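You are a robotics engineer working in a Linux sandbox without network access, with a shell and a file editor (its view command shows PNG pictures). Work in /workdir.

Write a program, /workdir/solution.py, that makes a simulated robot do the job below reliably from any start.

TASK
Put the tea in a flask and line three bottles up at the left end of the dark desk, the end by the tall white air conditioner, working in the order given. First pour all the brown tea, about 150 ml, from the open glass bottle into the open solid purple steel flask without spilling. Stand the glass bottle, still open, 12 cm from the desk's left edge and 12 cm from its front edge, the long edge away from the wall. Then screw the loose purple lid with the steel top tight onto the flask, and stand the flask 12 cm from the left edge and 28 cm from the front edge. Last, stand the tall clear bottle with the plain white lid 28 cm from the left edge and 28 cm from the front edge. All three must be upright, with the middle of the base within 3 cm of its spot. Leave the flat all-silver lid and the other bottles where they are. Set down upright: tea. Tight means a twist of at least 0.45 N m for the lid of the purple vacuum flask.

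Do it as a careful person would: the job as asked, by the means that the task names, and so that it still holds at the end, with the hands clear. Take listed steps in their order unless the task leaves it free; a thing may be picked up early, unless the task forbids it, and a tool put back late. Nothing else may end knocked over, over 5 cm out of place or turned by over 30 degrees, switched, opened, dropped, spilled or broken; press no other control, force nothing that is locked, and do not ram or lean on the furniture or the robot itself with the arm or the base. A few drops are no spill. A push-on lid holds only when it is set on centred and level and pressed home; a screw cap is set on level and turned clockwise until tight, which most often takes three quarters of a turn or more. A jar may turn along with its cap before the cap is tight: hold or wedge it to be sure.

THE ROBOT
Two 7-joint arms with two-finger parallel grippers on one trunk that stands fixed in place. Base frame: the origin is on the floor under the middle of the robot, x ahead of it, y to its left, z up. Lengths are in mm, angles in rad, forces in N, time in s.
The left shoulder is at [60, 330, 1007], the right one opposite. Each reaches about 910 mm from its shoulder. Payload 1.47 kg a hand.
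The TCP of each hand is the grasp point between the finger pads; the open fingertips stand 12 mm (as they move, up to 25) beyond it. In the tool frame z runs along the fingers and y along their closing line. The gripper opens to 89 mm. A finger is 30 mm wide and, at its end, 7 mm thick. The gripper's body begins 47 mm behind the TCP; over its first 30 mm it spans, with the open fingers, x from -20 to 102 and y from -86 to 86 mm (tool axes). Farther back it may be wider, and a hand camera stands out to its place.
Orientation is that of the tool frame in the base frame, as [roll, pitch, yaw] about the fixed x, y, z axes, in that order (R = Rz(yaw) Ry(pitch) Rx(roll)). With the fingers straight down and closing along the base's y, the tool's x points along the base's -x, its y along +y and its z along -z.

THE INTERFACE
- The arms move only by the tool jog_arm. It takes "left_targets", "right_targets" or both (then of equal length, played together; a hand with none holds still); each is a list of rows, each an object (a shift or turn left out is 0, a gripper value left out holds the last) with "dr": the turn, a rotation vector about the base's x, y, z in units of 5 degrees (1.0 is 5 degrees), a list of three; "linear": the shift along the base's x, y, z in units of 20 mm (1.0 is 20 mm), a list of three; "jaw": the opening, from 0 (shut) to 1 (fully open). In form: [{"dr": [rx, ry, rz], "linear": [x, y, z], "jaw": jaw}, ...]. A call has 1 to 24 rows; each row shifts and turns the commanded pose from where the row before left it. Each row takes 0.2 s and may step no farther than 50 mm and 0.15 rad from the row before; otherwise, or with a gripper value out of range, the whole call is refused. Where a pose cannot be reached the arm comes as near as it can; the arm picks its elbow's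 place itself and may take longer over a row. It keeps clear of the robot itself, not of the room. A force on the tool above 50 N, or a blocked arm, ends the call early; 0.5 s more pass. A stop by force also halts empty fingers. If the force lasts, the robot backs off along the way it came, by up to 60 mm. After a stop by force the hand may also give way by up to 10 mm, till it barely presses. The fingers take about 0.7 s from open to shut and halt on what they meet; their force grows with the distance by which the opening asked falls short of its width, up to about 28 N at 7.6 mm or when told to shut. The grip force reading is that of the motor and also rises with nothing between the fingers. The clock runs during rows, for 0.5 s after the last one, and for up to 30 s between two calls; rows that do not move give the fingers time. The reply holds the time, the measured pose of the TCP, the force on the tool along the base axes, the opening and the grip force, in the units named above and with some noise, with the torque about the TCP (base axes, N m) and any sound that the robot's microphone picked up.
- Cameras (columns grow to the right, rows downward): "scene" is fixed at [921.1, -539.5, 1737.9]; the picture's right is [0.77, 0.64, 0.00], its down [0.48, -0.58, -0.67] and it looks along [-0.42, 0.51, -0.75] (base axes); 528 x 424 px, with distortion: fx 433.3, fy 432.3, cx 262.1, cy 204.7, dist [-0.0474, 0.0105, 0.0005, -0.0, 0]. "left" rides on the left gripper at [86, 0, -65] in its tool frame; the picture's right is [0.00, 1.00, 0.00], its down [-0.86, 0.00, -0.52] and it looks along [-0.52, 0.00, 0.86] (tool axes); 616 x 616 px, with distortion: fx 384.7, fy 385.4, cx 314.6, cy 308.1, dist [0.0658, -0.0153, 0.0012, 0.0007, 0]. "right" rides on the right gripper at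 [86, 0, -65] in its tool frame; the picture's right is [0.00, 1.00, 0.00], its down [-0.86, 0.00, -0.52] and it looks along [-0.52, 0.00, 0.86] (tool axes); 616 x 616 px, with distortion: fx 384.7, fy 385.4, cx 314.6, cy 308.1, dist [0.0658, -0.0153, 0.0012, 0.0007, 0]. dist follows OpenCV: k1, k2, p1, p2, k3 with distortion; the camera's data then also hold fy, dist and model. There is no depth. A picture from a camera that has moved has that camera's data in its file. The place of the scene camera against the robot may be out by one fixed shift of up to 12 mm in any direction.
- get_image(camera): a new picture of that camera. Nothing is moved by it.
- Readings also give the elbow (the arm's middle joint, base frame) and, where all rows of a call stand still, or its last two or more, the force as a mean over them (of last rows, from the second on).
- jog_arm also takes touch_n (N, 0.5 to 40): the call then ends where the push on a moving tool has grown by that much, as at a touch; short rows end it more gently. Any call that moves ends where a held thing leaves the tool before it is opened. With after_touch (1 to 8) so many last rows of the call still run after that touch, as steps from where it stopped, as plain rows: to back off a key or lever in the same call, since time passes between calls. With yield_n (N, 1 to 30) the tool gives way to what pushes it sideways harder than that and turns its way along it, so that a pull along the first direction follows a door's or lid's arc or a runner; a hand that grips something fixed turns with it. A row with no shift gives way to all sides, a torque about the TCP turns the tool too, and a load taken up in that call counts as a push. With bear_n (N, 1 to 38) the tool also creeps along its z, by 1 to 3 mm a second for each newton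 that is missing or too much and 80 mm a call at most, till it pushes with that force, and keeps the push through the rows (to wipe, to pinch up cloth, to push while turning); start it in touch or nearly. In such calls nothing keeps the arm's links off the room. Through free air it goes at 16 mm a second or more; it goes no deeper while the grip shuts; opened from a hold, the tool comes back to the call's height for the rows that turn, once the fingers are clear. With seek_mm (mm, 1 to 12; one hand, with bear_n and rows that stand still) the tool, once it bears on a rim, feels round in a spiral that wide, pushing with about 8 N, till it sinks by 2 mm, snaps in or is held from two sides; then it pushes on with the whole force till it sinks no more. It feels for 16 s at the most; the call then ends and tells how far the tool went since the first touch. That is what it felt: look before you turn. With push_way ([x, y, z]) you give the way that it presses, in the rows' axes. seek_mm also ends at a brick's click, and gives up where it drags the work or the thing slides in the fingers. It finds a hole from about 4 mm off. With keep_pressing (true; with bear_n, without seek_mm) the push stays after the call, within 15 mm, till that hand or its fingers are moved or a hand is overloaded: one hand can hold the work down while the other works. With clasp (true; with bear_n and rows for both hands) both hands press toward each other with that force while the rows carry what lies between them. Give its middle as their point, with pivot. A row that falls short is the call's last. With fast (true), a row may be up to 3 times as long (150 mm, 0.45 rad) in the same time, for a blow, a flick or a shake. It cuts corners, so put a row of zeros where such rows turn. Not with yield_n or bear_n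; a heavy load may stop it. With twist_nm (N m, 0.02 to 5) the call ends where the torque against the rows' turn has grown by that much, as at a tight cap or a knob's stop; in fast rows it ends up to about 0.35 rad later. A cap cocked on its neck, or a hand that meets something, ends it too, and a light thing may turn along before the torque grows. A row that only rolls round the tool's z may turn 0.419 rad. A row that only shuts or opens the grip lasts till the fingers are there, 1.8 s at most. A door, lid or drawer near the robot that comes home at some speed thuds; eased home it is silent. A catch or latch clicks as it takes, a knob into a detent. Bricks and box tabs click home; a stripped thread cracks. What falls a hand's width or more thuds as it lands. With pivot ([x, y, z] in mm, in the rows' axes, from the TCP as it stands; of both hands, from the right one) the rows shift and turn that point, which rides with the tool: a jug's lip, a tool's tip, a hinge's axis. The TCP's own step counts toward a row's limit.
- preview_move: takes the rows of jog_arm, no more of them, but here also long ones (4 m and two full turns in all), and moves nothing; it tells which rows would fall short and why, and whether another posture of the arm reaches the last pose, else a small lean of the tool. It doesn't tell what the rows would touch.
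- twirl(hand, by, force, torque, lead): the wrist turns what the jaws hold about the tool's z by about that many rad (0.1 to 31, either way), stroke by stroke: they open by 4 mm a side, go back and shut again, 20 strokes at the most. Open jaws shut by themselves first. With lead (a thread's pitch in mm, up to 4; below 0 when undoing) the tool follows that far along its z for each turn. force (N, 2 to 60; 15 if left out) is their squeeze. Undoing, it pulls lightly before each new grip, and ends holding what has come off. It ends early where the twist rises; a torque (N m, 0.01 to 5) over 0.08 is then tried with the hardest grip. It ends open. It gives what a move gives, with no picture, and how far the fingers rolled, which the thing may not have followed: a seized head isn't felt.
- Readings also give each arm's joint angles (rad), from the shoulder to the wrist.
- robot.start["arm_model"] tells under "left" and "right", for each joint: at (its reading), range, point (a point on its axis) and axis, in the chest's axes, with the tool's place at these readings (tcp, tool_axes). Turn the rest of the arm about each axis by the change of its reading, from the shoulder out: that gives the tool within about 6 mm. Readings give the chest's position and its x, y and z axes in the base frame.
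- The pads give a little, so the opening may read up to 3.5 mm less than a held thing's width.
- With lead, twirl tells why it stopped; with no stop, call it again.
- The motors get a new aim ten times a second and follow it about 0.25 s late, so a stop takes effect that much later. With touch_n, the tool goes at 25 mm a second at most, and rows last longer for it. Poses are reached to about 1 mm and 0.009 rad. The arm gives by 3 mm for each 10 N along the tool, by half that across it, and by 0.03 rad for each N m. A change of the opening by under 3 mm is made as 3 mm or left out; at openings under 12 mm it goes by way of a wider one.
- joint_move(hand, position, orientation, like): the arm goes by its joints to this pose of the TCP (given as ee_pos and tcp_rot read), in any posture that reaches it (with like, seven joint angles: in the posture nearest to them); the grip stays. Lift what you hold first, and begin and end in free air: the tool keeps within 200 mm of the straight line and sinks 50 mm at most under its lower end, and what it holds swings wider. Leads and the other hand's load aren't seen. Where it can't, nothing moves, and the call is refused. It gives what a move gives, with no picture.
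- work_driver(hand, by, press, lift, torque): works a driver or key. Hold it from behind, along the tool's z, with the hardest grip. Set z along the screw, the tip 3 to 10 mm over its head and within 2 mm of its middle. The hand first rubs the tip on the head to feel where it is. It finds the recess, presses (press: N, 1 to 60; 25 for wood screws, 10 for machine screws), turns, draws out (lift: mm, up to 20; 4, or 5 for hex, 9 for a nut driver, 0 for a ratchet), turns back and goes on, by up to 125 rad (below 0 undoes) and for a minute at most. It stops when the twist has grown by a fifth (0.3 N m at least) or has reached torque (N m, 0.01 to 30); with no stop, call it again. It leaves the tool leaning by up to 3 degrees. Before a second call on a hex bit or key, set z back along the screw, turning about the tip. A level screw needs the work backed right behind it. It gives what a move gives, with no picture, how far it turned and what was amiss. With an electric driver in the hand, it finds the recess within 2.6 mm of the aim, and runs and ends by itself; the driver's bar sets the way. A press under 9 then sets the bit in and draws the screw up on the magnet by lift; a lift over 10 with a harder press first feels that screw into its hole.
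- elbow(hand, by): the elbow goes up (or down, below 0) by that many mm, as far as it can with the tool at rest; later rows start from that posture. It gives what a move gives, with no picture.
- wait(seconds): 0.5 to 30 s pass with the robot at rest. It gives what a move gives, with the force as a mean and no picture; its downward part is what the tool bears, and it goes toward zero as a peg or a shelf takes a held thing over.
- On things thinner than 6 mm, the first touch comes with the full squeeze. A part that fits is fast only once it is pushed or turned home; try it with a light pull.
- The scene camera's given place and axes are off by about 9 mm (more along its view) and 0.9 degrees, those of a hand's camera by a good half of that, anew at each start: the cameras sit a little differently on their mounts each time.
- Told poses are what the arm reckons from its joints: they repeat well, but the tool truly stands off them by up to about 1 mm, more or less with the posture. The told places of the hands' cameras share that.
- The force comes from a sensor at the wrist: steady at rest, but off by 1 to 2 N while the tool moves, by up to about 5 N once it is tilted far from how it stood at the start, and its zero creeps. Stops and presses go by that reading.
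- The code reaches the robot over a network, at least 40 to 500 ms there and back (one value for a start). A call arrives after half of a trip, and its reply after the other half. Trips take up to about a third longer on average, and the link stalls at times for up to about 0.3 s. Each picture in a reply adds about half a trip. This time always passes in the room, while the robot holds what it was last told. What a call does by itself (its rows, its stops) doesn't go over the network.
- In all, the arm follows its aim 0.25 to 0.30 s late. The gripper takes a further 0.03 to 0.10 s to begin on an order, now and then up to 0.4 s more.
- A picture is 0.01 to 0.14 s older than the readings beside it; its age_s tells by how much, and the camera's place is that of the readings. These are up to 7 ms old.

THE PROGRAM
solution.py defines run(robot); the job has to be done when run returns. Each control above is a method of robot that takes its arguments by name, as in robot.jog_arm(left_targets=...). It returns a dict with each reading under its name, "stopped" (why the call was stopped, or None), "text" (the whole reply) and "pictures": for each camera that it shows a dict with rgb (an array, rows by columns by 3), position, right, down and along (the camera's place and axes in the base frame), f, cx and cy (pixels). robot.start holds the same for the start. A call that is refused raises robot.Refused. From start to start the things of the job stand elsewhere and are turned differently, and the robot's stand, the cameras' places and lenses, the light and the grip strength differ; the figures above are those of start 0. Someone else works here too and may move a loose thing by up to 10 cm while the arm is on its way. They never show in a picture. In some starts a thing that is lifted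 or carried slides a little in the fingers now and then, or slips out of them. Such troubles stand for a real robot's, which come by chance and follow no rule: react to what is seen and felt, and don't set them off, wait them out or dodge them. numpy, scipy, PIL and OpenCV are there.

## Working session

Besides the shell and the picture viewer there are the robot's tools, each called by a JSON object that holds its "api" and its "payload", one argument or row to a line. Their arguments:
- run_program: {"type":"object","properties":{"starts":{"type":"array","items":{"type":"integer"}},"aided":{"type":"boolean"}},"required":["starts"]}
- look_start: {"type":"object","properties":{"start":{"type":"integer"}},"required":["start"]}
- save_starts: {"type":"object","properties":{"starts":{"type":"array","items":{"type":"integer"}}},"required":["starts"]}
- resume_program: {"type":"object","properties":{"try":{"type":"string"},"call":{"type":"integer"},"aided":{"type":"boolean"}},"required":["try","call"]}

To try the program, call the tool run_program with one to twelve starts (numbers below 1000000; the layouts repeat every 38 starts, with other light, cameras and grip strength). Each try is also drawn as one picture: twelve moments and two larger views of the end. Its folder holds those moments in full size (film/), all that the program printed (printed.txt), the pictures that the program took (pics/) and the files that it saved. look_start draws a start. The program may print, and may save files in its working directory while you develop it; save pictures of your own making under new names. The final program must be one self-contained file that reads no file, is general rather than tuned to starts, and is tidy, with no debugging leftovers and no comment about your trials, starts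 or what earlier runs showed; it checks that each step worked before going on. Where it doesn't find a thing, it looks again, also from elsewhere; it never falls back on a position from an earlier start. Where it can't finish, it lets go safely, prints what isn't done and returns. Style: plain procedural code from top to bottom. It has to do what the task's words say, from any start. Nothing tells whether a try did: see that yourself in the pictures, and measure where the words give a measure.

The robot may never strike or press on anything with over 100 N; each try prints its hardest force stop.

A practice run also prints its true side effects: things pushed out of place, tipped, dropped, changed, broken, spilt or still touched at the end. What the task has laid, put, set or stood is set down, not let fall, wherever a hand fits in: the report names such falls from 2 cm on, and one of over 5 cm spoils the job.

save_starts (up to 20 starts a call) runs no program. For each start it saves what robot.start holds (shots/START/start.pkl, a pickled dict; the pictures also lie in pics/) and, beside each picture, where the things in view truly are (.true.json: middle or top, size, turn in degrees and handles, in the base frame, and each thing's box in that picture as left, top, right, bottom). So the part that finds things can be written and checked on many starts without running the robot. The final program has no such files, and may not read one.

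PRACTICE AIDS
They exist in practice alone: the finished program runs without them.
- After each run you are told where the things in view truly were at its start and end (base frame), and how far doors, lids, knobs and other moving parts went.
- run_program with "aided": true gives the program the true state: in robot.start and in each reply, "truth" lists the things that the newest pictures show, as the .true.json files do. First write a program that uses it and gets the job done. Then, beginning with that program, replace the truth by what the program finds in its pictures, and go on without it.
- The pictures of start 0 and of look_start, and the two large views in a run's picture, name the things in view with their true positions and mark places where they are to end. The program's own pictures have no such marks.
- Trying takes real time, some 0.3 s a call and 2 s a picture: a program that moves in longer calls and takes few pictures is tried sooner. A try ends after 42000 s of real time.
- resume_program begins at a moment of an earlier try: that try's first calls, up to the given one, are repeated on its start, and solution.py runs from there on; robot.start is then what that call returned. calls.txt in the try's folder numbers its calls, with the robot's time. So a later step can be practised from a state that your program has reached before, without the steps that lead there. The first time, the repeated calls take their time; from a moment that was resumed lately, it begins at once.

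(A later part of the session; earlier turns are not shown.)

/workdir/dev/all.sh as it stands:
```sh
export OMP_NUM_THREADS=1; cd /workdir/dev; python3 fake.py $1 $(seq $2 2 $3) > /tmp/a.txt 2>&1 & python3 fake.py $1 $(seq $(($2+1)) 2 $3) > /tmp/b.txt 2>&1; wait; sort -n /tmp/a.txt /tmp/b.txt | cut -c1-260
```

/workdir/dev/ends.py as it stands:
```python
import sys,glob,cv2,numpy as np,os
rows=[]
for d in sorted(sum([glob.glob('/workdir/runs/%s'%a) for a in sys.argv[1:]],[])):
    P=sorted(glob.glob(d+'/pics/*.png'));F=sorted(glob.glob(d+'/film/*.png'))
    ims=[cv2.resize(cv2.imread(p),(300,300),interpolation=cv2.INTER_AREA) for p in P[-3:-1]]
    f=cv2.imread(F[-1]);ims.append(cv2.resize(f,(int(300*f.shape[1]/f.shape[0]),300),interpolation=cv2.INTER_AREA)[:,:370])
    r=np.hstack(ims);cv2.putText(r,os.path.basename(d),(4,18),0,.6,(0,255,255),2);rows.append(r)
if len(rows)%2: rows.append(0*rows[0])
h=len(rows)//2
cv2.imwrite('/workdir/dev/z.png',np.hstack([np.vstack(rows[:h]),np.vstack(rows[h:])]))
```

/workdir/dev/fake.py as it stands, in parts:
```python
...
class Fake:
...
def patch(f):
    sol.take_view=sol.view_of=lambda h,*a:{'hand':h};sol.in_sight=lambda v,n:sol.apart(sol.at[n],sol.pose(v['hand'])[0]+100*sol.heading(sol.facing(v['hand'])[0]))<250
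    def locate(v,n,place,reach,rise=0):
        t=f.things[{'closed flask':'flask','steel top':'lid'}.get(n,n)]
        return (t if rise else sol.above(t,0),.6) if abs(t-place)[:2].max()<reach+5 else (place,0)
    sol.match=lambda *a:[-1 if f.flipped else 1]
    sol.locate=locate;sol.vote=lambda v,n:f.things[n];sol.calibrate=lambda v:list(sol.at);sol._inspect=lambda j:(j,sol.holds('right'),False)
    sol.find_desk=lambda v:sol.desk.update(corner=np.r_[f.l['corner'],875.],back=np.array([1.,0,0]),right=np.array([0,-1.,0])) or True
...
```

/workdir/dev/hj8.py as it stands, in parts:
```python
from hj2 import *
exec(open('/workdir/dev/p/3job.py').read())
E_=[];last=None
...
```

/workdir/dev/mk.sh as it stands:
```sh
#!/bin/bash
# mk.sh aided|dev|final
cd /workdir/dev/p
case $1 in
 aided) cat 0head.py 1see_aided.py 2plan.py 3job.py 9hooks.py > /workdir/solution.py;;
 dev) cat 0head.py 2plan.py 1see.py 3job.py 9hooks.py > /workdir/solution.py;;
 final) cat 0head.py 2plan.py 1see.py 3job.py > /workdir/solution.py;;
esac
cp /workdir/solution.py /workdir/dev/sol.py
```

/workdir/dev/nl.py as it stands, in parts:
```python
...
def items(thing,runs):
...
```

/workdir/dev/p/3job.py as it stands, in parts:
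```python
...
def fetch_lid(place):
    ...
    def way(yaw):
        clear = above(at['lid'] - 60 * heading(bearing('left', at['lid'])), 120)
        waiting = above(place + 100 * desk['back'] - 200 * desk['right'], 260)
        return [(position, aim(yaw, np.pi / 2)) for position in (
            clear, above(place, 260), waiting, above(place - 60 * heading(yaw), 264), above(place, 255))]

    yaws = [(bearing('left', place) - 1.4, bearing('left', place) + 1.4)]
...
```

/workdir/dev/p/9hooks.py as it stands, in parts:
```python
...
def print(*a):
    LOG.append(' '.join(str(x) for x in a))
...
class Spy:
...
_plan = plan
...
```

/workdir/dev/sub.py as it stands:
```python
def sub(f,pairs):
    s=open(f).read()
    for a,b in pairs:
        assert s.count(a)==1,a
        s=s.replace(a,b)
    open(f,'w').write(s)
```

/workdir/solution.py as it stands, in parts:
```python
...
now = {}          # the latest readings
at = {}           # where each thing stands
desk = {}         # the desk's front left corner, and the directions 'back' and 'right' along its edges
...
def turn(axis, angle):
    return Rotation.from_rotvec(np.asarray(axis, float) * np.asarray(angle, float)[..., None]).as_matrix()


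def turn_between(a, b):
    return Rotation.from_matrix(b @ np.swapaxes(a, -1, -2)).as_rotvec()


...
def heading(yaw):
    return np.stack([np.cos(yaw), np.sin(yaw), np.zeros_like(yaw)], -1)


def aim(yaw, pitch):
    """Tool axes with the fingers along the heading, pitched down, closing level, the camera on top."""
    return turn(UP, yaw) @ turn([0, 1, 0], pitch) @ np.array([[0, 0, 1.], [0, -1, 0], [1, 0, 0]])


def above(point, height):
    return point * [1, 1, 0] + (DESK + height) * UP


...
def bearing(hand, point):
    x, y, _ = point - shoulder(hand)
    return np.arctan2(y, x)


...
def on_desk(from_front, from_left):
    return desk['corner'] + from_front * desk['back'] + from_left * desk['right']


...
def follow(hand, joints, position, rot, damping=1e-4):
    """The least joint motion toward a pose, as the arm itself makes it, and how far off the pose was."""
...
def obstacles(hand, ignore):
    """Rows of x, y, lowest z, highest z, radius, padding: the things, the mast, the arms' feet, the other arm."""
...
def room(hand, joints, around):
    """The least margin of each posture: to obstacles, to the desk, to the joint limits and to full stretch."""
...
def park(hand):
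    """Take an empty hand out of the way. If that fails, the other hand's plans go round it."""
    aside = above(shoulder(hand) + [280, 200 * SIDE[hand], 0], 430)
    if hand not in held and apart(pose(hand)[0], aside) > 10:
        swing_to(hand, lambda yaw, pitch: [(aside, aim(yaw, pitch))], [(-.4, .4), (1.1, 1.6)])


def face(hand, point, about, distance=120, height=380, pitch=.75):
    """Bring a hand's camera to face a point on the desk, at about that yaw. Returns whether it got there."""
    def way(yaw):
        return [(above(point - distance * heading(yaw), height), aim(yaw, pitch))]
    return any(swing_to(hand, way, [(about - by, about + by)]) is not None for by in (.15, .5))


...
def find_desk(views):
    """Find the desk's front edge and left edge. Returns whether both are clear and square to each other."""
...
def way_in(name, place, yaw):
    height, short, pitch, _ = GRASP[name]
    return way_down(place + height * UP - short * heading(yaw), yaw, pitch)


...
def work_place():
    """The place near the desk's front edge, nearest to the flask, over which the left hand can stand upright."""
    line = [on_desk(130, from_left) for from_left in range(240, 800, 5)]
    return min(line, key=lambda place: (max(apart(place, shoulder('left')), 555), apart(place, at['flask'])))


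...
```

View /workdir/dev/y.png

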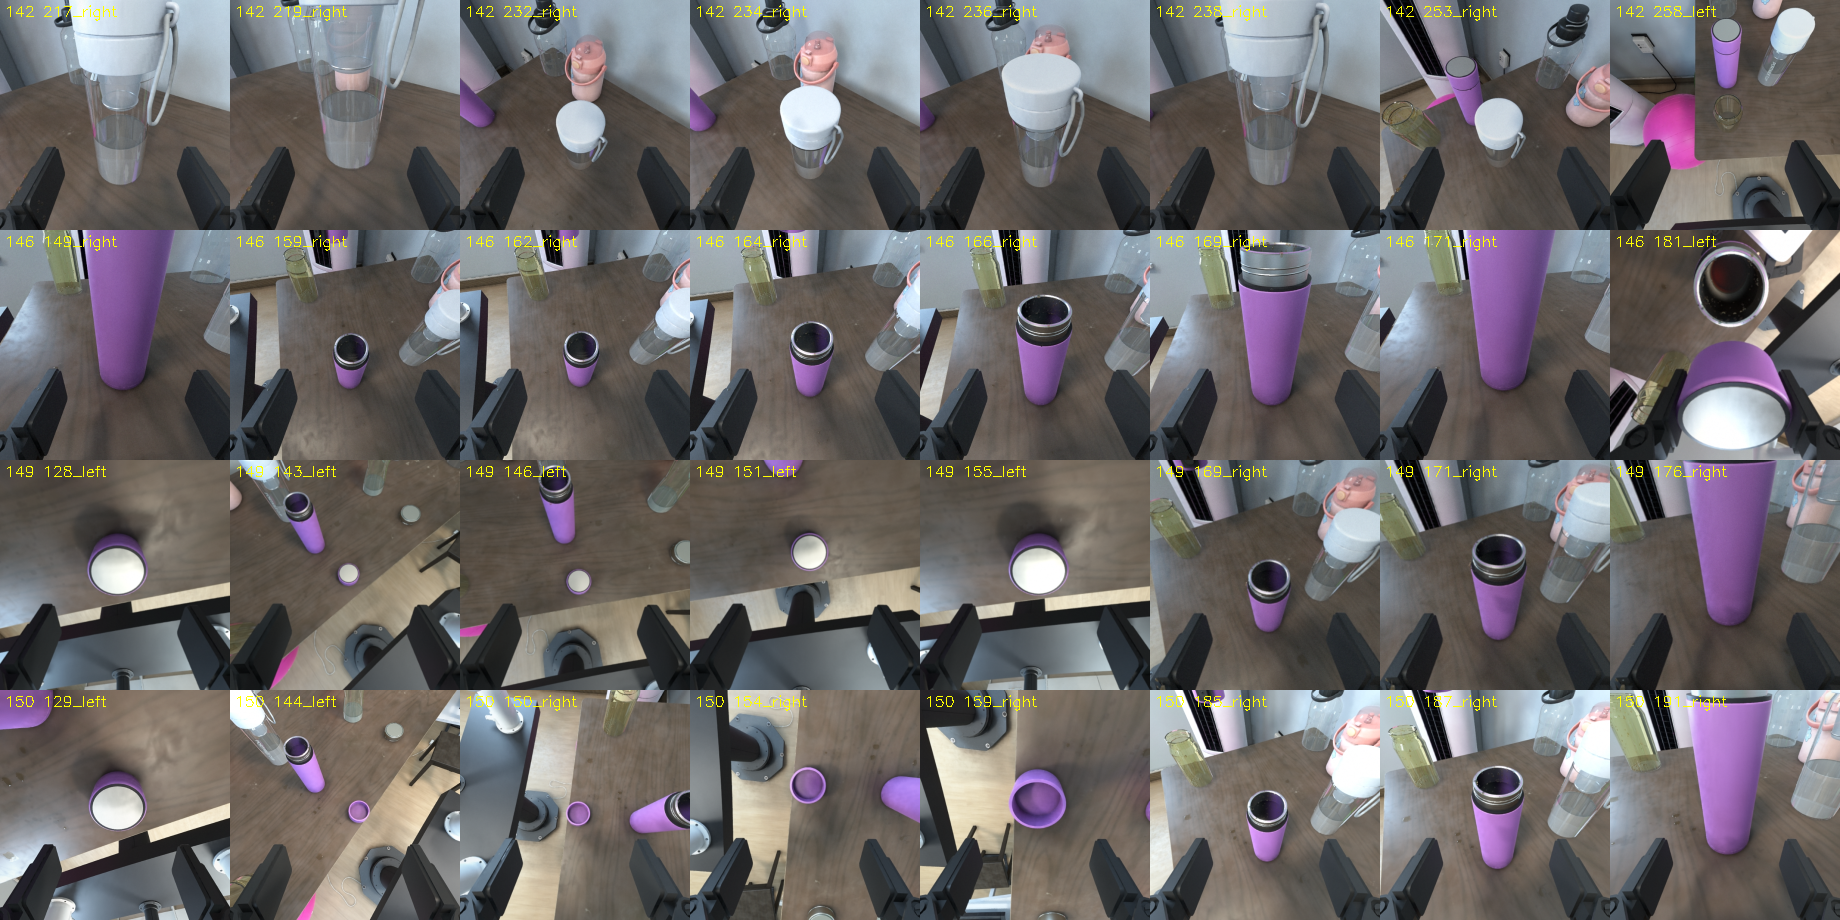

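```bash
cd /workdir/dev; cat > lidway.py <<'EOF'
import sys,importlib,numpy as np,fake,sol
from fake import *
for i in map(int,sys.argv[1:]):
    importlib.reload(sol);f=Fake(i,'n');patch(f);S=sol
    S.robot=f;S.now.update(f.start);S.at.update({k:v.copy() for k,v in f.things.items()});S.find_desk(0)
    S.at['jar']=f.things['jar']=S.on_desk(120,120)
    S.robot=S.Spy(f);S.park('right');S.face('left',S.at['lid'],S.bearing('left',S.at['lid']))
    place=S.work_place();out=[]
    for name,off in (('old',-60*S.heading(S.bearing('left',S.at['lid']))),('edge',-60*S.desk['right']),('up',0)):
        def way(yaw):
            clear=S.above(S.at['lid']+off,120);waiting=S.above(place+100*S.desk['back']-200*S.desk['right'],260)
            return [(p,S.aim(yaw,np.pi/2)) for p in (clear,S.above(place,260),waiting,S.above(place-60*S.heading(yaw),264),S.above(place,255))]
        b=S.bearing('left',place);st=S.bearing('left',S.at['lid'])
        def full(yaw,y2):
            poses=S.way_in('lid',S.at['lid'],yaw);return poses+[(poses[-1][0]+15*S.UP,poses[-1][1])]+way(y2)
        r=S._plan('left',full,[(st-1.1,st+1.1),(b-1.4,b+1.4)],('lid',))
        if r is None: out.append((name,None));continue
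        q=r[1][None];ps=full(*r[0]);m=[];ar=S.obstacles('left',('lid',))
        for k,((p0,r0),(p1,r1)) in enumerate(zip(ps,ps[1:])):
            for t in np.linspace(.1,1,10):
                for _ in range(2): q=S.follow('left',q,p0+t*(p1-p0),S.turn(S.turn_between(r0,r1),t)@r0)[0]
                if k in(4,5): m.append(S.room('left',q,ar)[0])
        out.append((name,int(min(m))))
    print(i,(S.at['flask']-S.at['lid'])[:2],(place-S.at['lid'])[:2],out,flush=True)
EOF
bash mk.sh dev; cp final_v3.py ../solution.py; export OMP_NUM_THREADS=1; python3 lidway.py $(seq 0 2 37) > /tmp/a.txt 2>&1 & python3 lidway.py $(seq 1 2 37) > /tmp/b.txt 2>&1; wait; sort -n /tmp/a.txt /tmp/b.txt | tr -d "(),'" | cut -c1-100
```

```text
0 [133.  52.] [ 53. 205.] [old 20 edge 20 up 20]
1 [140.  34.] [ 53. 205.] [old 20 edge 20 up 20]
2 [140.  35.] [53. 90.] [old 29 edge 29 up 28]
3 [137.  29.] [ 53. 140.] [old 23 edge 23 up 23]
4 [129.   3.] [53. 90.] [old 29 edge 29 up 28]
5 [140.   0.] [ 53. 140.] [old 23 edge 23 up 23]
6 [130.  40.] [53. 40.] [old 24 edge 18 up 18]
7 [127.   2.] [53. 90.] [old 29 edge 29 up 28]
8 [149.  -1.] [53.  0.] [old 33 edge 32 up 34]
9 [122.  51.] [ 53. 205.] [old 20 edge 20 up 20]
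10 [115.   0.] [53. 90.] [old 29 edge 29 up 17]
11 [132.  -2.] [53. 90.] [old 29 edge 29 up 28]
12 [154.  47.] [53. 90.] [old 29 edge 29 up 28]
13 [111.  47.] [ 53. 155.] [old 24 edge 16 up 15]
14 [137.  20.] [53. 40.] [old 31 edge 28 up 25]
15 [136.  11.] [ 53. 140.] [old 23 edge 23 up 23]
16 [114.   9.] [53. 40.] [old 16 edge 11 up 6]
17 [118.  16.] [53. 40.] [old 17 edge 12 up 9]
18 [124.  13.] [ 53. 155.] [old 24 edge 24 up 22]
19 [116.  -6.] [53. 45.] [old 25 edge 21 up 14]
20 [146.  57.] [ 53. 155.] [old 24 edge 24 up 24]
21 [140.  54.] [ 53. 140.] [old 24 edge 23 up 23]
22 [138.   5.] [53. 90.] [old 29 edge 29 up 28]
23 [136.  60.] [53. 95.] [old 27 edge 27 up 25]
24 [142.  55.] [53. 55.] [old 33 edge 29 up 30]
25 [113.   1.] [ 53. 155.] [old 24 edge 24 up 14]
26 [146.  59.] [ 53. 140.] [old 23 edge 23 up 23]
27 [134.   1.] [53. 95.] [old 27 edge 27 up 26]
28 [130.  40.] [ 53. 155.] [old 24 edge 24 up 23]
29 [115.  12.] [ 53. 155.] [old 25 edge 24 up 16]
30 [127.  31.] [53. 90.] [old 29 edge 29 up 22]
31 [114.  33.] [ 53. 155.] [old 24 edge 22 up 16]
32 [123.   9.] [53. 90.] [old 29 edge 29 up 26]
33 [138.  47.] [53. 90.] [old 29 edge 29 up 28]
34 [115.  57.] [53. 95.] [old 15 edge 10 up 6]
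35 [162.  29.] [ 53. 155.] [old 24 edge 24 up 24]
36 [147.  37.] [ 53. 155.] [old 24 edge 24 up 23]
37 [118.   8.] [53. 45.] [old 21 edge 16 up 11]
```

```bash
cd /workdir/dev; python3 - <<'EOF'
from sub import sub
sub('lidway.py',[("('old',-60*S.heading(S.bearing('left',S.at['lid']))),('edge',-60*S.desk['right']),('up',0)","('edge',-60*S.desk['right']),('edge2',-60*S.desk['right'])"),
("(clear,S.above(place,260),waiting","(clear,S.above(clear,260) if name=='edge' else S.above(clear-60*S.desk['right']+50*S.desk['back'],260),waiting"),("if k in(4,5)","if k in(4,5,6)")])
EOF
export OMP_NUM_THREADS=1; python3 lidway.py 6 13 16 17 0 2 8 > /tmp/a.txt 2>&1 & python3 lidway.py 19 34 37 31 24 20 35 > /tmp/b.txt 2>&1; wait; sort -n /tmp/a.txt /tmp/b.txt | tr -d "(),'" | cut -c1-100
```

```text
0 [133.  52.] [ 53. 205.] [edge None edge2 6]
2 [140.  35.] [53. 90.] [edge 29 edge2 29]
6 [130.  40.] [53. 40.] [edge 36 edge2 34]
8 [149.  -1.] [53.  0.] [edge 41 edge2 41]
13 [111.  47.] [ 53. 155.] [edge 24 edge2 16]
16 [114.   9.] [53. 40.] [edge 28 edge2 26]
17 [118.  16.] [53. 40.] [edge 31 edge2 28]
19 [116.  -6.] [53. 45.] [edge 30 edge2 28]
20 [146.  57.] [ 53. 155.] [edge 24 edge2 24]
24 [142.  55.] [53. 55.] [edge 34 edge2 34]
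31 [114.  33.] [ 53. 155.] [edge 24 edge2 21]
34 [115.  57.] [53. 95.] [edge 24 edge2 19]
35 [162.  29.] [ 53. 155.] [edge 24 edge2 24]
37 [118.   8.] [53. 45.] [edge 30 edge2 30]
```

```bash
cd /workdir/dev; python3 - <<'EOF'
from sub import sub
sub('lidway.py',[("S.above(clear,260) if name=='edge' else S.above(clear-60*S.desk['right']+50*S.desk['back'],260)","S.above(place-60*S.desk['right']-(50 if name=='edge2' else 0)*S.desk['back'],260)")])
EOF
export OMP_NUM_THREADS=1; python3 lidway.py 6 13 16 17 0 2 8 1 > /tmp/a.txt 2>&1 & python3 lidway.py 19 34 37 31 24 20 35 9 > /tmp/b.txt 2>&1; wait; sort -n /tmp/a.txt /tmp/b.txt | tr -d "(),'" | cut -c1-100
```

```text
0 [133.  52.] [ 53. 205.] [edge 20 edge2 20]
1 [140.  34.] [ 53. 205.] [edge 20 edge2 20]
2 [140.  35.] [53. 90.] [edge 29 edge2 29]
6 [130.  40.] [53. 40.] [edge 31 edge2 36]
8 [149.  -1.] [53.  0.] [edge 41 edge2 41]
9 [122.  51.] [ 53. 205.] [edge 20 edge2 20]
13 [111.  47.] [ 53. 155.] [edge 11 edge2 17]
16 [114.   9.] [53. 40.] [edge 28 edge2 28]
17 [118.  16.] [53. 40.] [edge 28 edge2 31]
19 [116.  -6.] [53. 45.] [edge 30 edge2 29]
20 [146.  57.] [ 53. 155.] [edge 24 edge2 24]
24 [142.  55.] [53. 55.] [edge 34 edge2 34]
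31 [114.  33.] [ 53. 155.] [edge 20 edge2 24]
34 [115.  57.] [53. 95.] [edge 18 edge2 19]
35 [162.  29.] [ 53. 155.] [edge 24 edge2 24]
37 [118.   8.] [53. 45.] [edge 30 edge2 31]
```

```bash
cd /workdir/dev; python3 - <<'EOF'
from sub import sub
sub('p/3job.py',[("""        clear = above(at['lid'] - 60 * heading(bearing('left', at['lid'])), 120)
        waiting = above(place + 100 * desk['back'] - 200 * desk['right'], 260)
        return [(position, aim(yaw, np.pi / 2)) for position in (
            clear, above(place, 260), waiting, above(place - 60 * heading(yaw), 264), above(place, 255))]
""","""        clear = above(at['lid'] - 60 * desk['right'], 120)   # past the flask, and no nearer to the desk's edge
        risen = above(place - 50 * desk['back'] - 60 * desk['right'], 260)
        waiting = above(place + 100 * desk['back'] - 200 * desk['right'], 260)
        return [(position, aim(yaw, np.pi / 2)) for position in (
            clear, risen, waiting, above(place - 60 * heading(yaw), 264), above(place, 255))]
""")])
EOF
bash mk.sh dev; cp final_v3.py ../solution.py; bash all.sh n 0 37 | awk '{printf "%s | ", $0} END{print ""}'
```

```text
Still running in the background as job /tmp/bash_jobs.1000/121938234c7d (pid 10520).
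```

```bash
cd /workdir/dev; bash all.sh ms 8 27 | sed 's/np.str_//'
```

```text
8 ok 81s fails 0 [('moved', ('lid'), [64.0, -66.0]), ('slip', 'flask')] {}
9 ok 79s fails 0 [('moved', ('flask'), [95.0, 16.0]), ('slip', 'clear bottle')] {}
10 ok 81s fails 0 [('moved', ('clear bottle'), [59.0, 77.0]), ('slip', 'clear bottle')] {}
11 ok 95s fails 0 [('moved', ('jar'), [36.0, 49.0]), ('slip', 'jar')] {}
12 ok 55s fails 0 [('moved', ('lid'), [36.0, 91.0]), ('slip', 'flask')] {}
13 ok 43s fails 0 [('moved', ('clear bottle'), [36.0, -87.0]), ('slip', 'clear bottle')] {}
14 ok 47s fails 0 [('moved', ('jar'), [-59.0, -74.0]), ('slip', 'clear bottle')] {}
15 ok 40s fails 0 [('moved', ('clear bottle'), [-52.0, 77.0]), ('slip', 'lid')] {}
16 ok 40s fails 0 [('moved', ('lid'), [36.0, 85.0]), ('slip', 'lid')] {}
17 ok 40s fails 0 [('moved', ('lid'), [16.0, 73.0]), ('slip', 'clear bottle')] {}
18 ok 41s fails 0 [('slip', 'flask'), ('moved', ('clear bottle'), [62.0, -11.0])] {}
19 ok 36s fails 0 [('moved', ('lid'), [-15.0, 96.0]), ('slip', 'flask')] {}
20 ok 42s fails 0 [('moved', ('clear bottle'), [56.0, 54.0]), ('slip', 'flask')] {}
21 ok 61s fails 4 [('moved', ('flask'), [-88.0, 45.0]), ('slip', 'clear bottle')] {}
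22 ok 40s fails 0 [('moved', ('clear bottle'), [58.0, 36.0]), ('slip', 'flask')] {}
23 ok 48s fails 0 [('moved', ('jar'), [88.0, -34.0]), ('slip', 'lid')] {}
24 ok 54s fails 0 [('moved', ('flask'), [72.0, -26.0]), ('slip', 'flask')] {}
25 ok 69s fails 6 [('slip', 'jar'), ('moved', ('lid'), [8.0, -69.0])] {}
26 ok 41s fails 0 [('moved', ('clear bottle'), [63.0, 29.0]), ('slip', 'flask')] {}
27 ok 45s fails 0 [('moved', ('jar'), [52.0, 50.0]), ('slip', 'lid')] {}
```

```bash
cd /workdir/dev; cat /tmp/bash_jobs.1000/121938234c7d/stdout | tr -d '\000' | cut -c1-300; echo; bash all.sh n 0 37 | awk '{printf "%s %s %s%s %s | ", $1,$2,$4,$5,$7} END{print ""}'
```

```text
33 ok 59s fails 0 [] {} | 32 ok 55s fails 0 [] {} | 8 ok 81s fails 0 [('moved', np.str_('lid'), [64.0, -66.0]), ('slip', 'flask')] {} | 9 ok 79s fails 0 [('moved', np.str_('flask'), [95.0, 16.0]), ('slip', 'clear bottle')] {} | 10 ok 81s fails 0 [('moved', np.str_('clear bottle'), [59.0, 77.0]), ('s
Still running in the background as job /tmp/bash_jobs.1000/22cdb175626a (pid 10575).
```

```bash
tail -1 /tmp/bash_jobs.1000/22cdb175626a/stdout; cd /workdir; bash dev/mk.sh final; cp solution.py dev/final_v4.py; awk 'length>120' solution.py; diff dev/final_v3.py solution.py
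```

```text
0 ok fails0 {} | 1 ok fails0 {} | 2 ok fails0 {} | 3 ok fails0 {} | 4 ok fails0 {} | 5 ok fails0 {} | 6 ok fails0 {} | 7 ok fails0 {} | 8 ok fails0 {} | 9 ok fails0 {} | 10 ok fails0 {} | 11 ok fails0 {} | 12 ok fails0 {} | 13 ok fails0 {} | 14 ok fails0 {} | 15 ok fails0 {} | 16 ok fails0 {} | 17 ok fails0 {} | 18 ok fails0 {} | 19 ok fails0 {} | 20 ok fails0 {} | 21 ok fails0 {} | 22 ok fails0 {} | 23 ok fails0 {} | 24 ok fails0 {} | 25 ok fails0 {} | 26 ok fails0 {} | 27 ok fails0 {} | 28 ok fails0 {} | 29 ok fails0 {} | 30 ok fails0 {} | 31 ok fails0 {} | 32 ok fails0 {} | 33 ok fails0 {} | 34 ok fails0 {} | 35 ok fails0 {} | 36 ok fails0 {} | 37 ok fails0 {} | 
829c829,830
<         clear = above(at['lid'] - 60 * heading(bearing('left', at['lid'])), 120)
---
>         clear = above(at['lid'] - 60 * desk['right'], 120)   # past the flask, and no nearer to the desk's edge
>         risen = above(place - 50 * desk['back'] - 60 * desk['right'], 260)
832c833
<             clear, above(place, 260), waiting, above(place - 60 * heading(yaw), 264), above(place, 255))]
---
>             clear, risen, waiting, above(place - 60 * heading(yaw), 264), above(place, 255))]
```

{"api": "run_program", "payload": {
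  "starts": [154,156,158,161,163,165,168,169,186,187,188,190]
}}

```text
start 154: the program ran to its end; ended at 552 s after 230 calls; force stops 0; side effects: none; picture: runs/030_start154/film.png
truly, at the start (base frame, mm): yellow glass tea bottle middle [607.0, -324.0, 956.0], turned 20.0 degrees; purple vacuum flask middle [560.0, -95.0, 977.0], turned -132.0 degrees; desk top [696.0, -350.0, 875.0], turned -90.0 degrees; clear bottle with the white lid middle [750.0, -100.0, 976.0], turned -90.0 degrees; lid of the purple vacuum flask middle [420.0, -130.0, 893.0], turned -90.0 degrees
truly, at the end (base frame, mm): yellow glass tea bottle middle [463.0, 227.0, 956.0], turned 73.0 degrees; purple vacuum flask middle [627.0, 226.0, 977.0], turned -80.0 degrees; desk top [696.0, -350.0, 875.0], turned -90.0 degrees; clear bottle with the white lid middle [624.0, 68.0, 976.0], turned -71.0 degrees; lid of the green water bottle middle [640.0, -439.0, 1077.0], turned -82.0 degrees; wrist strap of the green bottle middle [645.0, -475.0, 1013.0]; lid of the yellow glass tea bottle middle [450.0, -450.0, 886.0], turned -90.0 degrees
truly, parts that move: catch button of the pink jug slides from 0 (shut) to 3 (open) mm: -0 at the start, -0 to -0 on the way, -0 at the end; stiff carrying ring of the black bottle turns from -14 (shut) to 90 (open) degrees: -14.5 at the start, -14.5 to -14.5 on the way, -14.5 at the end; stiff handle of the pink jug turns from -30 (shut) to 90 (open) degrees: -30.9 at the start, -30.9 to -30.9 on the way, -30.9 at the end; flip cover of the pink jug turns from 0 (shut) to 125 (open) degrees: 0.2 at the start, 0.2 to 0.2 on the way, 0.2 at the end

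start 156: the program ran to its end; ended at 485 s after 210 calls; force stops 0; side effects: none; picture: runs/030_start156/film.png
truly, at the start (base frame, mm): yellow glass tea bottle middle [599.0, -317.0, 956.0], turned -156.0 degrees; purple vacuum flask middle [549.0, -127.0, 977.0], turned -14.0 degrees; desk top [696.0, -350.0, 875.0], turned -90.0 degrees; clear bottle with the white lid middle [750.0, -100.0, 976.0], turned -90.0 degrees; lid of the purple vacuum flask middle [420.0, -130.0, 893.0], turned -90.0 degrees
truly, at the end (base frame, mm): yellow glass tea bottle middle [466.0, 230.0, 956.0], turned -106.0 degrees; purple vacuum flask middle [624.0, 227.0, 977.0], turned 26.0 degrees; desk top [696.0, -350.0, 875.0], turned -90.0 degrees; clear bottle with the white lid middle [623.0, 70.0, 976.0], turned -69.0 degrees; yellow straw cap middle [515.0, -799.0, 1099.0], turned -156.0 degrees; lid of the green water bottle middle [640.0, -439.0, 1077.0], turned -82.0 degrees; lid of the lamb bottle middle [511.0, -801.0, 994.0], turned -156.0 degrees; lid of the yellow glass tea bottle middle [450.0, -450.0, 886.0], turned -90.0 degrees; lid of the lilac water bottle middle [704.0, -633.0, 1077.0], turned -168.0 degrees
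truly, parts that move: catch button of the pink jug slides from 0 (shut) to 3 (open) mm: -0 at the start, -0 to -0 on the way, -0 at the end; stiff handle of the pink jug turns from -30 (shut) to 90 (open) degrees: -30.9 at the start, -30.9 to -30.9 on the way, -30.9 at the end; flip cover of the pink jug turns from 0 (shut) to 125 (open) degrees: 0.2 at the start, 0.2 to 0.2 on the way, 0.2 at the end; stiff carrying ring of the black bottle turns from -14 (shut) to 90 (open) degrees: -14.5 at the start, -14.5 to -14.5 on the way, -14.5 at the end

start 158: the program ran to its end; ended at 506 s after 211 calls; force stops 0; side effects: none; picture: runs/030_start158/film.png
truly, at the start (base frame, mm): yellow glass tea bottle middle [582.0, -237.0, 956.0], turned 5.0 degrees; purple vacuum flask middle [550.0, -40.0, 977.0], turned -90.0 degrees; desk top [696.0, -300.0, 875.0], turned -90.0 degrees; clear bottle with the white lid middle [750.0, -50.0, 976.0], turned -90.0 degrees; lid of the purple vacuum flask middle [420.0, -80.0, 893.0], turned -90.0 degrees
truly, at the end (base frame, mm): yellow glass tea bottle middle [468.0, 284.0, 956.0], turned 55.0 degrees; purple vacuum flask middle [625.0, 280.0, 977.0], turned -50.0 degrees; desk top [696.0, -300.0, 875.0], turned -90.0 degrees; clear bottle with the white lid middle [624.0, 121.0, 976.0], turned -76.0 degrees; yellow straw cap middle [515.0, -749.0, 1099.0], turned -156.0 degrees; lid of the lamb bottle middle [511.0, -751.0, 994.0], turned -156.0 degrees; lid of the green water bottle middle [640.0, -389.0, 1077.0], turned -82.0 degrees; strap of the lamb bottle middle [461.0, -773.0, 982.0]; lid of the lilac water bottle middle [704.0, -583.0, 1077.0], turned -168.0 degrees;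 lid of the purple vacuum flask middle [625.0, 280.0, 1077.0], turned -77.0 degrees; wrist strap of the lilac bottle middle [668.0, -590.0, 1013.0]; lid of the yellow glass tea bottle middle [450.0, -400.0, 886.0], turned -90.0 degrees
truly, parts that move: catch button of the pink jug slides from 0 (shut) to 3 (open) mm: -0 at the start, -0 to -0 on the way, -0 at the end; stiff handle of the pink jug turns from -30 (shut) to 90 (open) degrees: -30.9 at the start, -30.9 to -30.9 on the way, -30.9 at the end; flip cover of the pink jug turns from 0 (shut) to 125 (open) degrees: 0.2 at the start, 0.2 to 0.2 on the way, 0.2 at the end; stiff carrying ring of the black bottle turns from -14 (shut) to 90 (open) degrees: -14.5 at the start, -14.5 to -14.5 on the way, -14.5 at the end

start 161: the program ran to its end; ended at 561 s after 210 calls; force stops 0; side effects: none; picture: runs/030_start161/film.png
truly, at the start (base frame, mm): yellow glass tea bottle middle [656.0, -371.0, 956.0], turned -47.0 degrees; purple vacuum flask middle [592.0, -129.0, 977.0], turned -95.0 degrees; desk top [746.0, -400.0, 875.0], turned -90.0 degrees; clear bottle with the white lid middle [800.0, -150.0, 976.0], turned -90.0 degrees; lid of the purple vacuum flask middle [470.0, -180.0, 893.0], turned -90.0 degrees
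truly, at the end (base frame, mm): yellow glass tea bottle middle [519.0, 183.0, 956.0], turned 2.0 degrees; purple vacuum flask middle [677.0, 180.0, 977.0], turned -45.0 degrees; desk top [746.0, -400.0, 875.0], turned -90.0 degrees; clear bottle with the white lid middle [675.0, 21.0, 976.0], turned -70.0 degrees; lid of the green water bottle middle [690.0, -489.0, 1077.0], turned -82.0 degrees; yellow straw cap middle [565.0, -849.0, 1099.0], turned -156.0 degrees; lid of the yellow glass tea bottle middle [500.0, -500.0, 886.0], turned -90.0 degrees
truly, parts that move: catch button of the pink jug slides from 0 (shut) to 3 (open) mm: -0 at the start, -0 to -0 on the way, -0 at the end; stiff handle of the pink jug turns from -30 (shut) to 90 (open) degrees: -30.9 at the start, -30.9 to -30.9 on the way, -30.9 at the end; flip cover of the pink jug turns from 0 (shut) to 125 (open) degrees: 0.2 at the start, 0.2 to 0.2 on the way, 0.2 at the end; stiff carrying ring of the black bottle turns from -14 (shut) to 90 (open) degrees: -14.5 at the start, -14.5 to -14.5 on the way, -14.5 at the end

start 163: the program ran to its end; ended at 589 s after 210 calls; force stops 0; side effects: none; picture: runs/030_start163/film.png
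truly, at the start (base frame, mm): yellow glass tea bottle middle [575.0, -321.0, 956.0], turned 89.0 degrees; purple vacuum flask middle [552.0, -132.0, 977.0], turned -3.0 degrees; desk top [696.0, -350.0, 875.0], turned -90.0 degrees; clear bottle with the white lid middle [750.0, -100.0, 976.0], turned -90.0 degrees; lid of the purple vacuum flask middle [420.0, -130.0, 893.0], turned -90.0 degrees
truly, at the end (base frame, mm): yellow glass tea bottle middle [463.0, 233.0, 956.0], turned 136.0 degrees; purple vacuum flask middle [623.0, 230.0, 977.0], turned 49.0 degrees; desk top [696.0, -350.0, 875.0], turned -90.0 degrees; clear bottle with the white lid middle [621.0, 69.0, 976.0], turned -73.0 degrees; lid of the green water bottle middle [640.0, -439.0, 1077.0], turned -82.0 degrees; lid of the lamb bottle middle [511.0, -801.0, 994.0], turned -156.0 degrees; lid of the yellow glass tea bottle middle [450.0, -450.0, 886.0], turned -90.0 degrees
truly, parts that move: catch button of the pink jug slides from 0 (shut) to 3 (open) mm: -0 at the start, -0 to -0 on the way, -0 at the end; stiff carrying ring of the black bottle turns from -14 (shut) to 90 (open) degrees: -14.5 at the start, -14.5 to -14.5 on the way, -14.5 at the end; stiff handle of the pink jug turns from -30 (shut) to 90 (open) degrees: -30.9 at the start, -30.9 to -30.9 on the way, -30.9 at the end; flip cover of the pink jug turns from 0 (shut) to 125 (open) degrees: 0.2 at the start, 0.2 to 0.2 on the way, 0.2 at the end

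start 165: the program ran to its end; ended at 484 s after 210 calls; force stops 0; side effects: none; picture: runs/030_start165/film.png
truly, at the start (base frame, mm): yellow glass tea bottle middle [630.0, -234.0, 956.0], turned -21.0 degrees; purple vacuum flask middle [581.0, -83.0, 977.0], turned 17.0 degrees; desk top [746.0, -350.0, 875.0], turned -90.0 degrees; clear bottle with the white lid middle [800.0, -100.0, 976.0], turned -90.0 degrees; lid of the purple vacuum flask middle [470.0, -130.0, 893.0], turned -90.0 degrees
truly, at the end (base frame, mm): yellow glass tea bottle middle [515.0, 227.0, 956.0], turned -12.0 degrees; purple vacuum flask middle [674.0, 224.0, 977.0], turned 62.0 degrees; desk top [746.0, -350.0, 875.0], turned -90.0 degrees; clear bottle with the white lid middle [673.0, 63.0, 976.0], turned -73.0 degrees; lid of the green water bottle middle [690.0, -439.0, 1077.0], turned -82.0 degrees; lid of the yellow glass tea bottle middle [500.0, -450.0, 886.0], turned -90.0 degrees
truly, parts that move: catch button of the pink jug slides from 0 (shut) to 3 (open) mm: -0 at the start, -0 to -0 on the way, -0 at the end; stiff handle of the pink jug turns from -30 (shut) to 90 (open) degrees: -30.9 at the start, -30.9 to -30.9 on the way, -30.9 at the end; stiff carrying ring of the black bottle turns from -14 (shut) to 90 (open) degrees: -14.5 at the start, -14.5 to -14.5 on the way, -14.5 at the end; flip cover of the pink jug turns from 0 (shut) to 125 (open) degrees: 0.2 at the start, 0.2 to 0.2 on the way, 0.2 at the end

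start 168: the program ran to its end; ended at 536 s after 211 calls; force stops 0; side effects: none; picture: runs/030_start168/film.png
truly, at the start (base frame, mm): yellow glass tea bottle middle [598.0, -259.0, 956.0], turned -166.0 degrees; purple vacuum flask middle [534.0, -71.0, 977.0], turned 133.0 degrees; desk top [696.0, -300.0, 875.0], turned -90.0 degrees; clear bottle with the white lid middle [750.0, -50.0, 976.0], turned -90.0 degrees; lid of the purple vacuum flask middle [420.0, -80.0, 893.0], turned -90.0 degrees
truly, at the end (base frame, mm): yellow glass tea bottle middle [459.0, 280.0, 956.0], turned -115.0 degrees; purple vacuum flask middle [623.0, 279.0, 977.0], turned -178.0 degrees; desk top [696.0, -300.0, 875.0], turned -90.0 degrees; clear bottle with the white lid middle [617.0, 119.0, 976.0], turned -78.0 degrees; lid of the green water bottle middle [640.0, -389.0, 1077.0], turned -82.0 degrees; lid of the purple vacuum flask middle [623.0, 279.0, 1077.0], turned -74.0 degrees; lid of the yellow glass tea bottle middle [450.0, -400.0, 886.0], turned -90.0 degrees; lamb bottle middle [515.0, -749.0, 963.0], turned -156.0 degrees
truly, parts that move: catch button of the pink jug slides from 0 (shut) to 3 (open) mm: -0 at the start, -0 to -0 on the way, -0 at the end; stiff handle of the pink jug turns from -30 (shut) to 90 (open) degrees: -30.9 at the start, -30.9 to -30.9 on the way, -30.9 at the end; stiff carrying ring of the black bottle turns from -14 (shut) to 90 (open) degrees: -14.5 at the start, -14.5 to -14.5 on the way, -14.5 at the end; flip cover of the pink jug turns from 0 (shut) to 125 (open) degrees: 0.2 at the start, 0.2 to 0.2 on the way, 0.2 at the end

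start 169: the program ran to its end; ended at 486 s after 211 calls; force stops 0; side effects: none; picture: runs/030_start169/film.png
truly, at the start (base frame, mm): yellow glass tea bottle middle [593.0, -243.0, 956.0], turned -63.0 degrees; purple vacuum flask middle [538.0, -64.0, 977.0], turned -4.0 degrees; clear bottle with the white lid middle [750.0, -50.0, 976.0], turned -90.0 degrees; lid of the purple vacuum flask middle [420.0, -80.0, 893.0], turned -90.0 degrees
truly, at the end (base frame, mm): yellow glass tea bottle middle [463.0, 281.0, 956.0], turned -24.0 degrees; purple vacuum flask middle [621.0, 280.0, 977.0], turned 53.0 degrees; desk top [696.0, -300.0, 875.0], turned -90.0 degrees; clear bottle with the white lid middle [618.0, 118.0, 976.0], turned -70.0 degrees; yellow straw cap middle [515.0, -749.0, 1099.0], turned -156.0 degrees; lid of the lamb bottle middle [511.0, -751.0, 994.0], turned -156.0 degrees; lid of the green water bottle middle [640.0, -389.0, 1077.0], turned -82.0 degrees; strap of the lamb bottle middle [461.0, -773.0, 982.0]; lid of the lilac water bottle middle [704.0, -583.0, 1077.0], turned -168.0 degrees; lid of the purple vacuum flask middle [621.0, 280.0, 1077.0], turned -71.0 degrees; wrist strap of the lilac bottle middle [668.0, -590.0, 1013.0]; lid of the yellow glass tea bottle middle [450.0, -400.0, 886.0], turned -90.0 degrees
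truly, parts that move: catch button of the pink jug slides from 0 (shut) to 3 (open) mm: -0 at the start, -0 to -0 on the way, -0 at the end; stiff handle of the pink jug turns from -30 (shut) to 90 (open) degrees: -30.9 at the start, -30.9 to -30.9 on the way, -30.9 at the end; flip cover of the pink jug turns from 0 (shut) to 125 (open) degrees: 0.2 at the start, 0.2 to 0.2 on the way, 0.2 at the end; stiff carrying ring of the black bottle turns from -14 (shut) to 90 (open) degrees: -14.5 at the start, -14.5 to -14.5 on the way, -14.5 at the end

start 186: the program ran to its end; ended at 528 s after 210 calls; force stops 0; side effects: none; picture: runs/030_start186/film.png
truly, at the start (base frame, mm): yellow glass tea bottle middle [525.0, -357.0, 956.0], turned 27.0 degrees; purple vacuum flask middle [485.0, -123.0, 977.0], turned -148.0 degrees; desk top [646.0, -400.0, 875.0], turned -90.0 degrees; clear bottle with the white lid middle [700.0, -150.0, 976.0], turned -90.0 degrees; lid of the purple vacuum flask middle [370.0, -180.0, 893.0], turned -90.0 degrees
truly, at the end (base frame, mm): yellow glass tea bottle middle [413.0, 180.0, 956.0], turned 87.0 degrees; purple vacuum flask middle [573.0, 178.0, 977.0], turned -107.0 degrees; desk top [646.0, -400.0, 875.0], turned -90.0 degrees; clear bottle with the white lid middle [572.0, 18.0, 976.0], turned -68.0 degrees; lid of the green water bottle middle [590.0, -489.0, 1077.0], turned -82.0 degrees; yellow straw cap middle [465.0, -849.0, 1099.0], turned -156.0 degrees; lid of the lilac water bottle middle [654.0, -683.0, 1077.0], turned -168.0 degrees; lid of the yellow glass tea bottle middle [400.0, -500.0, 886.0], turned -90.0 degrees; green water bottle middle [589.0, -484.0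, 981.0], turned -82.0 degrees; lid of the lamb bottle middle [461.0, -851.0, 994.0], turned -156.0 degrees; wrist strap of the lilac bottle middle [618.0, -690.0, 1013.0]
truly, parts that move: catch button of the pink jug slides from 0 (shut) to 3 (open) mm: -0 at the start, -0 to -0 on the way, -0 at the end; flip cover of the pink jug turns from 0 (shut) to 125 (open) degrees: 0.2 at the start, 0.2 to 0.2 on the way, 0.2 at the end; stiff carrying ring of the black bottle turns from -14 (shut) to 90 (open) degrees: -14.5 at the start, -14.5 to -14.5 on the way, -14.5 at the end; stiff handle of the pink jug turns from -30 (shut) to 90 (open) degrees: -30.9 at the start, -30.9 to -30.9 on the way, -30.9 at the end

start 187: the program ran to its end; ended at 523 s after 210 calls; force stops 0; side effects: none; picture: runs/030_start187/film.png
truly, at the start (base frame, mm): yellow glass tea bottle middle [649.0, -229.0, 956.0], turned 164.0 degrees; purple vacuum flask middle [632.0, -101.0, 977.0], turned -141.0 degrees; desk top [746.0, -350.0, 875.0], turned -90.0 degrees; clear bottle with the white lid middle [800.0, -100.0, 976.0], turned -90.0 degrees; lid of the purple vacuum flask middle [470.0, -130.0, 893.0], turned -90.0 degrees
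truly, at the end (base frame, mm): yellow glass tea bottle middle [515.0, 232.0, 956.0], turned -157.0 degrees; purple vacuum flask middle [677.0, 229.0, 977.0], turned -87.0 degrees; desk top [746.0, -350.0, 875.0], turned -90.0 degrees; clear bottle with the white lid middle [675.0, 73.0, 976.0], turned -70.0 degrees; yellow straw cap middle [565.0, -799.0, 1099.0], turned -156.0 degrees; lid of the green water bottle middle [690.0, -439.0, 1077.0], turned -82.0 degrees; lid of the lamb bottle middle [561.0, -801.0, 994.0], turned -156.0 degrees
truly, parts that move: catch button of the pink jug slides from 0 (shut) to 3 (open) mm: -0 at the start, -0 to -0 on the way, -0 at the end; stiff handle of the pink jug turns from -30 (shut) to 90 (open) degrees: -30.9 at the start, -30.9 to -30.9 on the way, -30.9 at the end; stiff carrying ring of the black bottle turns from -14 (shut) to 90 (open) degrees: -14.5 at the start, -14.5 to -14.5 on the way, -14.5 at the end; flip cover of the pink jug turns from 0 (shut) to 125 (open) degrees: 0.2 at the start, 0.2 to 0.2 on the way, 0.2 at the end

start 188: the program ran to its end; ended at 517 s after 210 calls; force stops 0; side effects: none; picture: runs/030_start188/film.png
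truly, at the start (base frame, mm): yellow glass tea bottle middle [636.0, -214.0, 956.0], turned -99.0 degrees; purple vacuum flask middle [617.0, -93.0, 977.0], turned -62.0 degrees; desk top [746.0, -350.0, 875.0], turned -90.0 degrees; clear bottle with the white lid middle [800.0, -100.0, 976.0], turned -90.0 degrees; lid of the purple vacuum flask middle [470.0, -130.0, 893.0], turned -90.0 degrees
truly, at the end (base frame, mm): yellow glass tea bottle middle [516.0, 229.0, 956.0], turned -80.0 degrees; purple vacuum flask middle [675.0, 228.0, 977.0], turned -15.0 degrees; desk top [746.0, -350.0, 875.0], turned -90.0 degrees; clear bottle with the white lid middle [675.0, 70.0, 976.0], turned -69.0 degrees
truly, parts that move: catch button of the pink jug slides from 0 (shut) to 3 (open) mm: -0 at the start, -0 to -0 on the way, -0 at the end; stiff handle of the pink jug turns from -30 (shut) to 90 (open) degrees: -30.9 at the start, -30.9 to -30.9 on the way, -30.9 at the end; stiff carrying ring of the black bottle turns from -14 (shut) to 90 (open) degrees: -14.5 at the start, -14.5 to -14.5 on the way, -14.5 at the end; flip cover of the pink jug turns from 0 (shut) to 125 (open) degrees: 0.2 at the start, 0.2 to 0.2 on the way, 0.2 at the end

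start 190: the program ran to its end; ended at 523 s after 210 calls; force stops 0; side effects: none; picture: runs/030_start190/film.png
truly, at the start (base frame, mm): yellow glass tea bottle middle [654.0, -338.0, 956.0], turned 101.0 degrees; purple vacuum flask middle [603.0, -128.0, 977.0], turned 20.0 degrees; desk top [746.0, -400.0, 875.0], turned -90.0 degrees; clear bottle with the white lid middle [800.0, -150.0, 976.0], turned -90.0 degrees; lid of the purple vacuum flask middle [470.0, -180.0, 893.0], turned -90.0 degrees
truly, at the end (base frame, mm): yellow glass tea bottle middle [517.0, 178.0, 956.0], turned 159.0 degrees; purple vacuum flask middle [676.0, 178.0, 977.0], turned 82.0 degrees; desk top [746.0, -400.0, 875.0], turned -90.0 degrees; clear bottle with the white lid middle [675.0, 19.0, 976.0], turned -63.0 degrees; lid of the green water bottle middle [690.0, -489.0, 1077.0], turned -82.0 degrees; lid of the yellow glass tea bottle middle [500.0, -500.0, 886.0], turned -90.0 degrees
truly, parts that move: catch button of the pink jug slides from 0 (shut) to 3 (open) mm: -0 at the start, -0 to -0 on the way, -0 at the end; stiff handle of the pink jug turns from -30 (shut) to 90 (open) degrees: -30.9 at the start, -30.9 to -30.9 on the way, -30.9 at the end; stiff carrying ring of the black bottle turns from -14 (shut) to 90 (open) degrees: -14.5 at the start, -14.5 to -14.5 on the way, -14.5 at the end; flip cover of the pink jug turns from 0 (shut) to 125 (open) degrees: 0.2 at the start, 0.2 to 0.2 on the way, 0.2 at the end
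```

```bash
cd /workdir; cmp solution.py dev/final_v4.py && cmp solution.py runs/030_start190/solution.py && echo "solution.py = the tried file"
for d in runs/030_*; do p=$(head -3 $d/printed.txt); [ -n "$p" ] && echo "$d: $p"; done
python3 - <<'EOF'
import numpy as np,difflib
R={154:((696,-350),(463,227),(627,226),(624,68)),156:((696,-350),(466,230),(624,227),(623,70)),158:((696,-300),(468,284),(625,280),(624,121)),161:((746,-400),(519,183),(677,180),(675,21)),163:((696,-350),(463,233),(623,230),(621,69)),165:((746,-350),(515,227),(674,224),(673,63)),168:((696,-300),(459,280),(623,279),(617,119)),169:((696,-300),(463,281),(621,280),(618,118)),186:((646,-400),(413,180),(573,178),(572,18)),187:((746,-350),(515,232),(677,229),(675,73)),188:((746,-350),(516,229),(675,228),(675,70)),190:((746,-400),(517,178),(676,178),(675,19))}
S={'jog_arm':'j','get_image':'I','joint_move':'M','wait':'w','twirl':'T'}
def seq(n): return [S[l.split()[-1]] for l in open(f'/workdir/runs/030_start{n}/calls.txt') if l.split()[-1] in S]
ref=seq(156)
for k,(d,*p) in R.items():
    f,l=d[0]-353,d[1]+700;s=seq(k)
    print(k,[round(float(np.hypot(a[0]-f-x,a[1]-l+y)),1) for a,(x,y) in zip(p,((120,120),(280,120),(280,280)))],'twirls',s.count('T'),[(t,i1,''.join(s[j1:j2])) for t,i1,i2,j1,j2 in difflib.SequenceMatcher(None,ref,s,autojunk=False).get_opcodes() if t!='equal'])
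EOF
python3 dev/ends.py '030_*'
python3 - <<'EOF'
import ast,re
s=open('/workdir/solution.py').read();t=ast.parse(s)
names=[n.name for n in t.body if isinstance(n,ast.FunctionDef)]+[x.id for n in t.body if isinstance(n,ast.Assign) for tg in n.targets for x in ast.walk(tg) if isinstance(x,ast.Name)]
print('unused',[n for n in names if len(re.findall(r'\b'+n+r'\b',s))<2])
print([l.strip() for l in s.split('\n') if re.search(r'open\(|pickle|truth|print\(|^import|^from',l)])
EOF
```

```text
solution.py = the tried file
154 [3.0, 5.7, 2.2] twirls 3 [('insert', 194, 'IMjIjIjIjIjIjwjjwjjj')]
156 [3.0, 3.2, 0.0] twirls 3 []
158 [6.4, 2.0, 1.4] twirls 3 [('insert', 172, 'j')]
161 [6.7, 4.0, 2.2] twirls 3 []
163 [3.0, 0.0, 2.2] twirls 3 []
165 [3.6, 6.1, 7.0] twirls 3 []
168 [4.0, 1.0, 6.1] twirls 3 [('insert', 172, 'j')]
169 [1.0, 2.0, 5.4] twirls 3 [('insert', 172, 'j')]
186 [0.0, 2.0, 2.2] twirls 3 []
187 [2.8, 4.1, 3.6] twirls 3 []
188 [3.2, 2.8, 2.0] twirls 3 []
190 [4.5, 3.6, 2.2] twirls 3 []
unused ['run']
['import cv2', 'import numpy as np', 'from scipy.optimize import least_squares', 'from scipy.spatial.transform import Rotation', 'print(f\'Not done: {", ".join(to_do)}. Reason: {trouble}.\')']
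```

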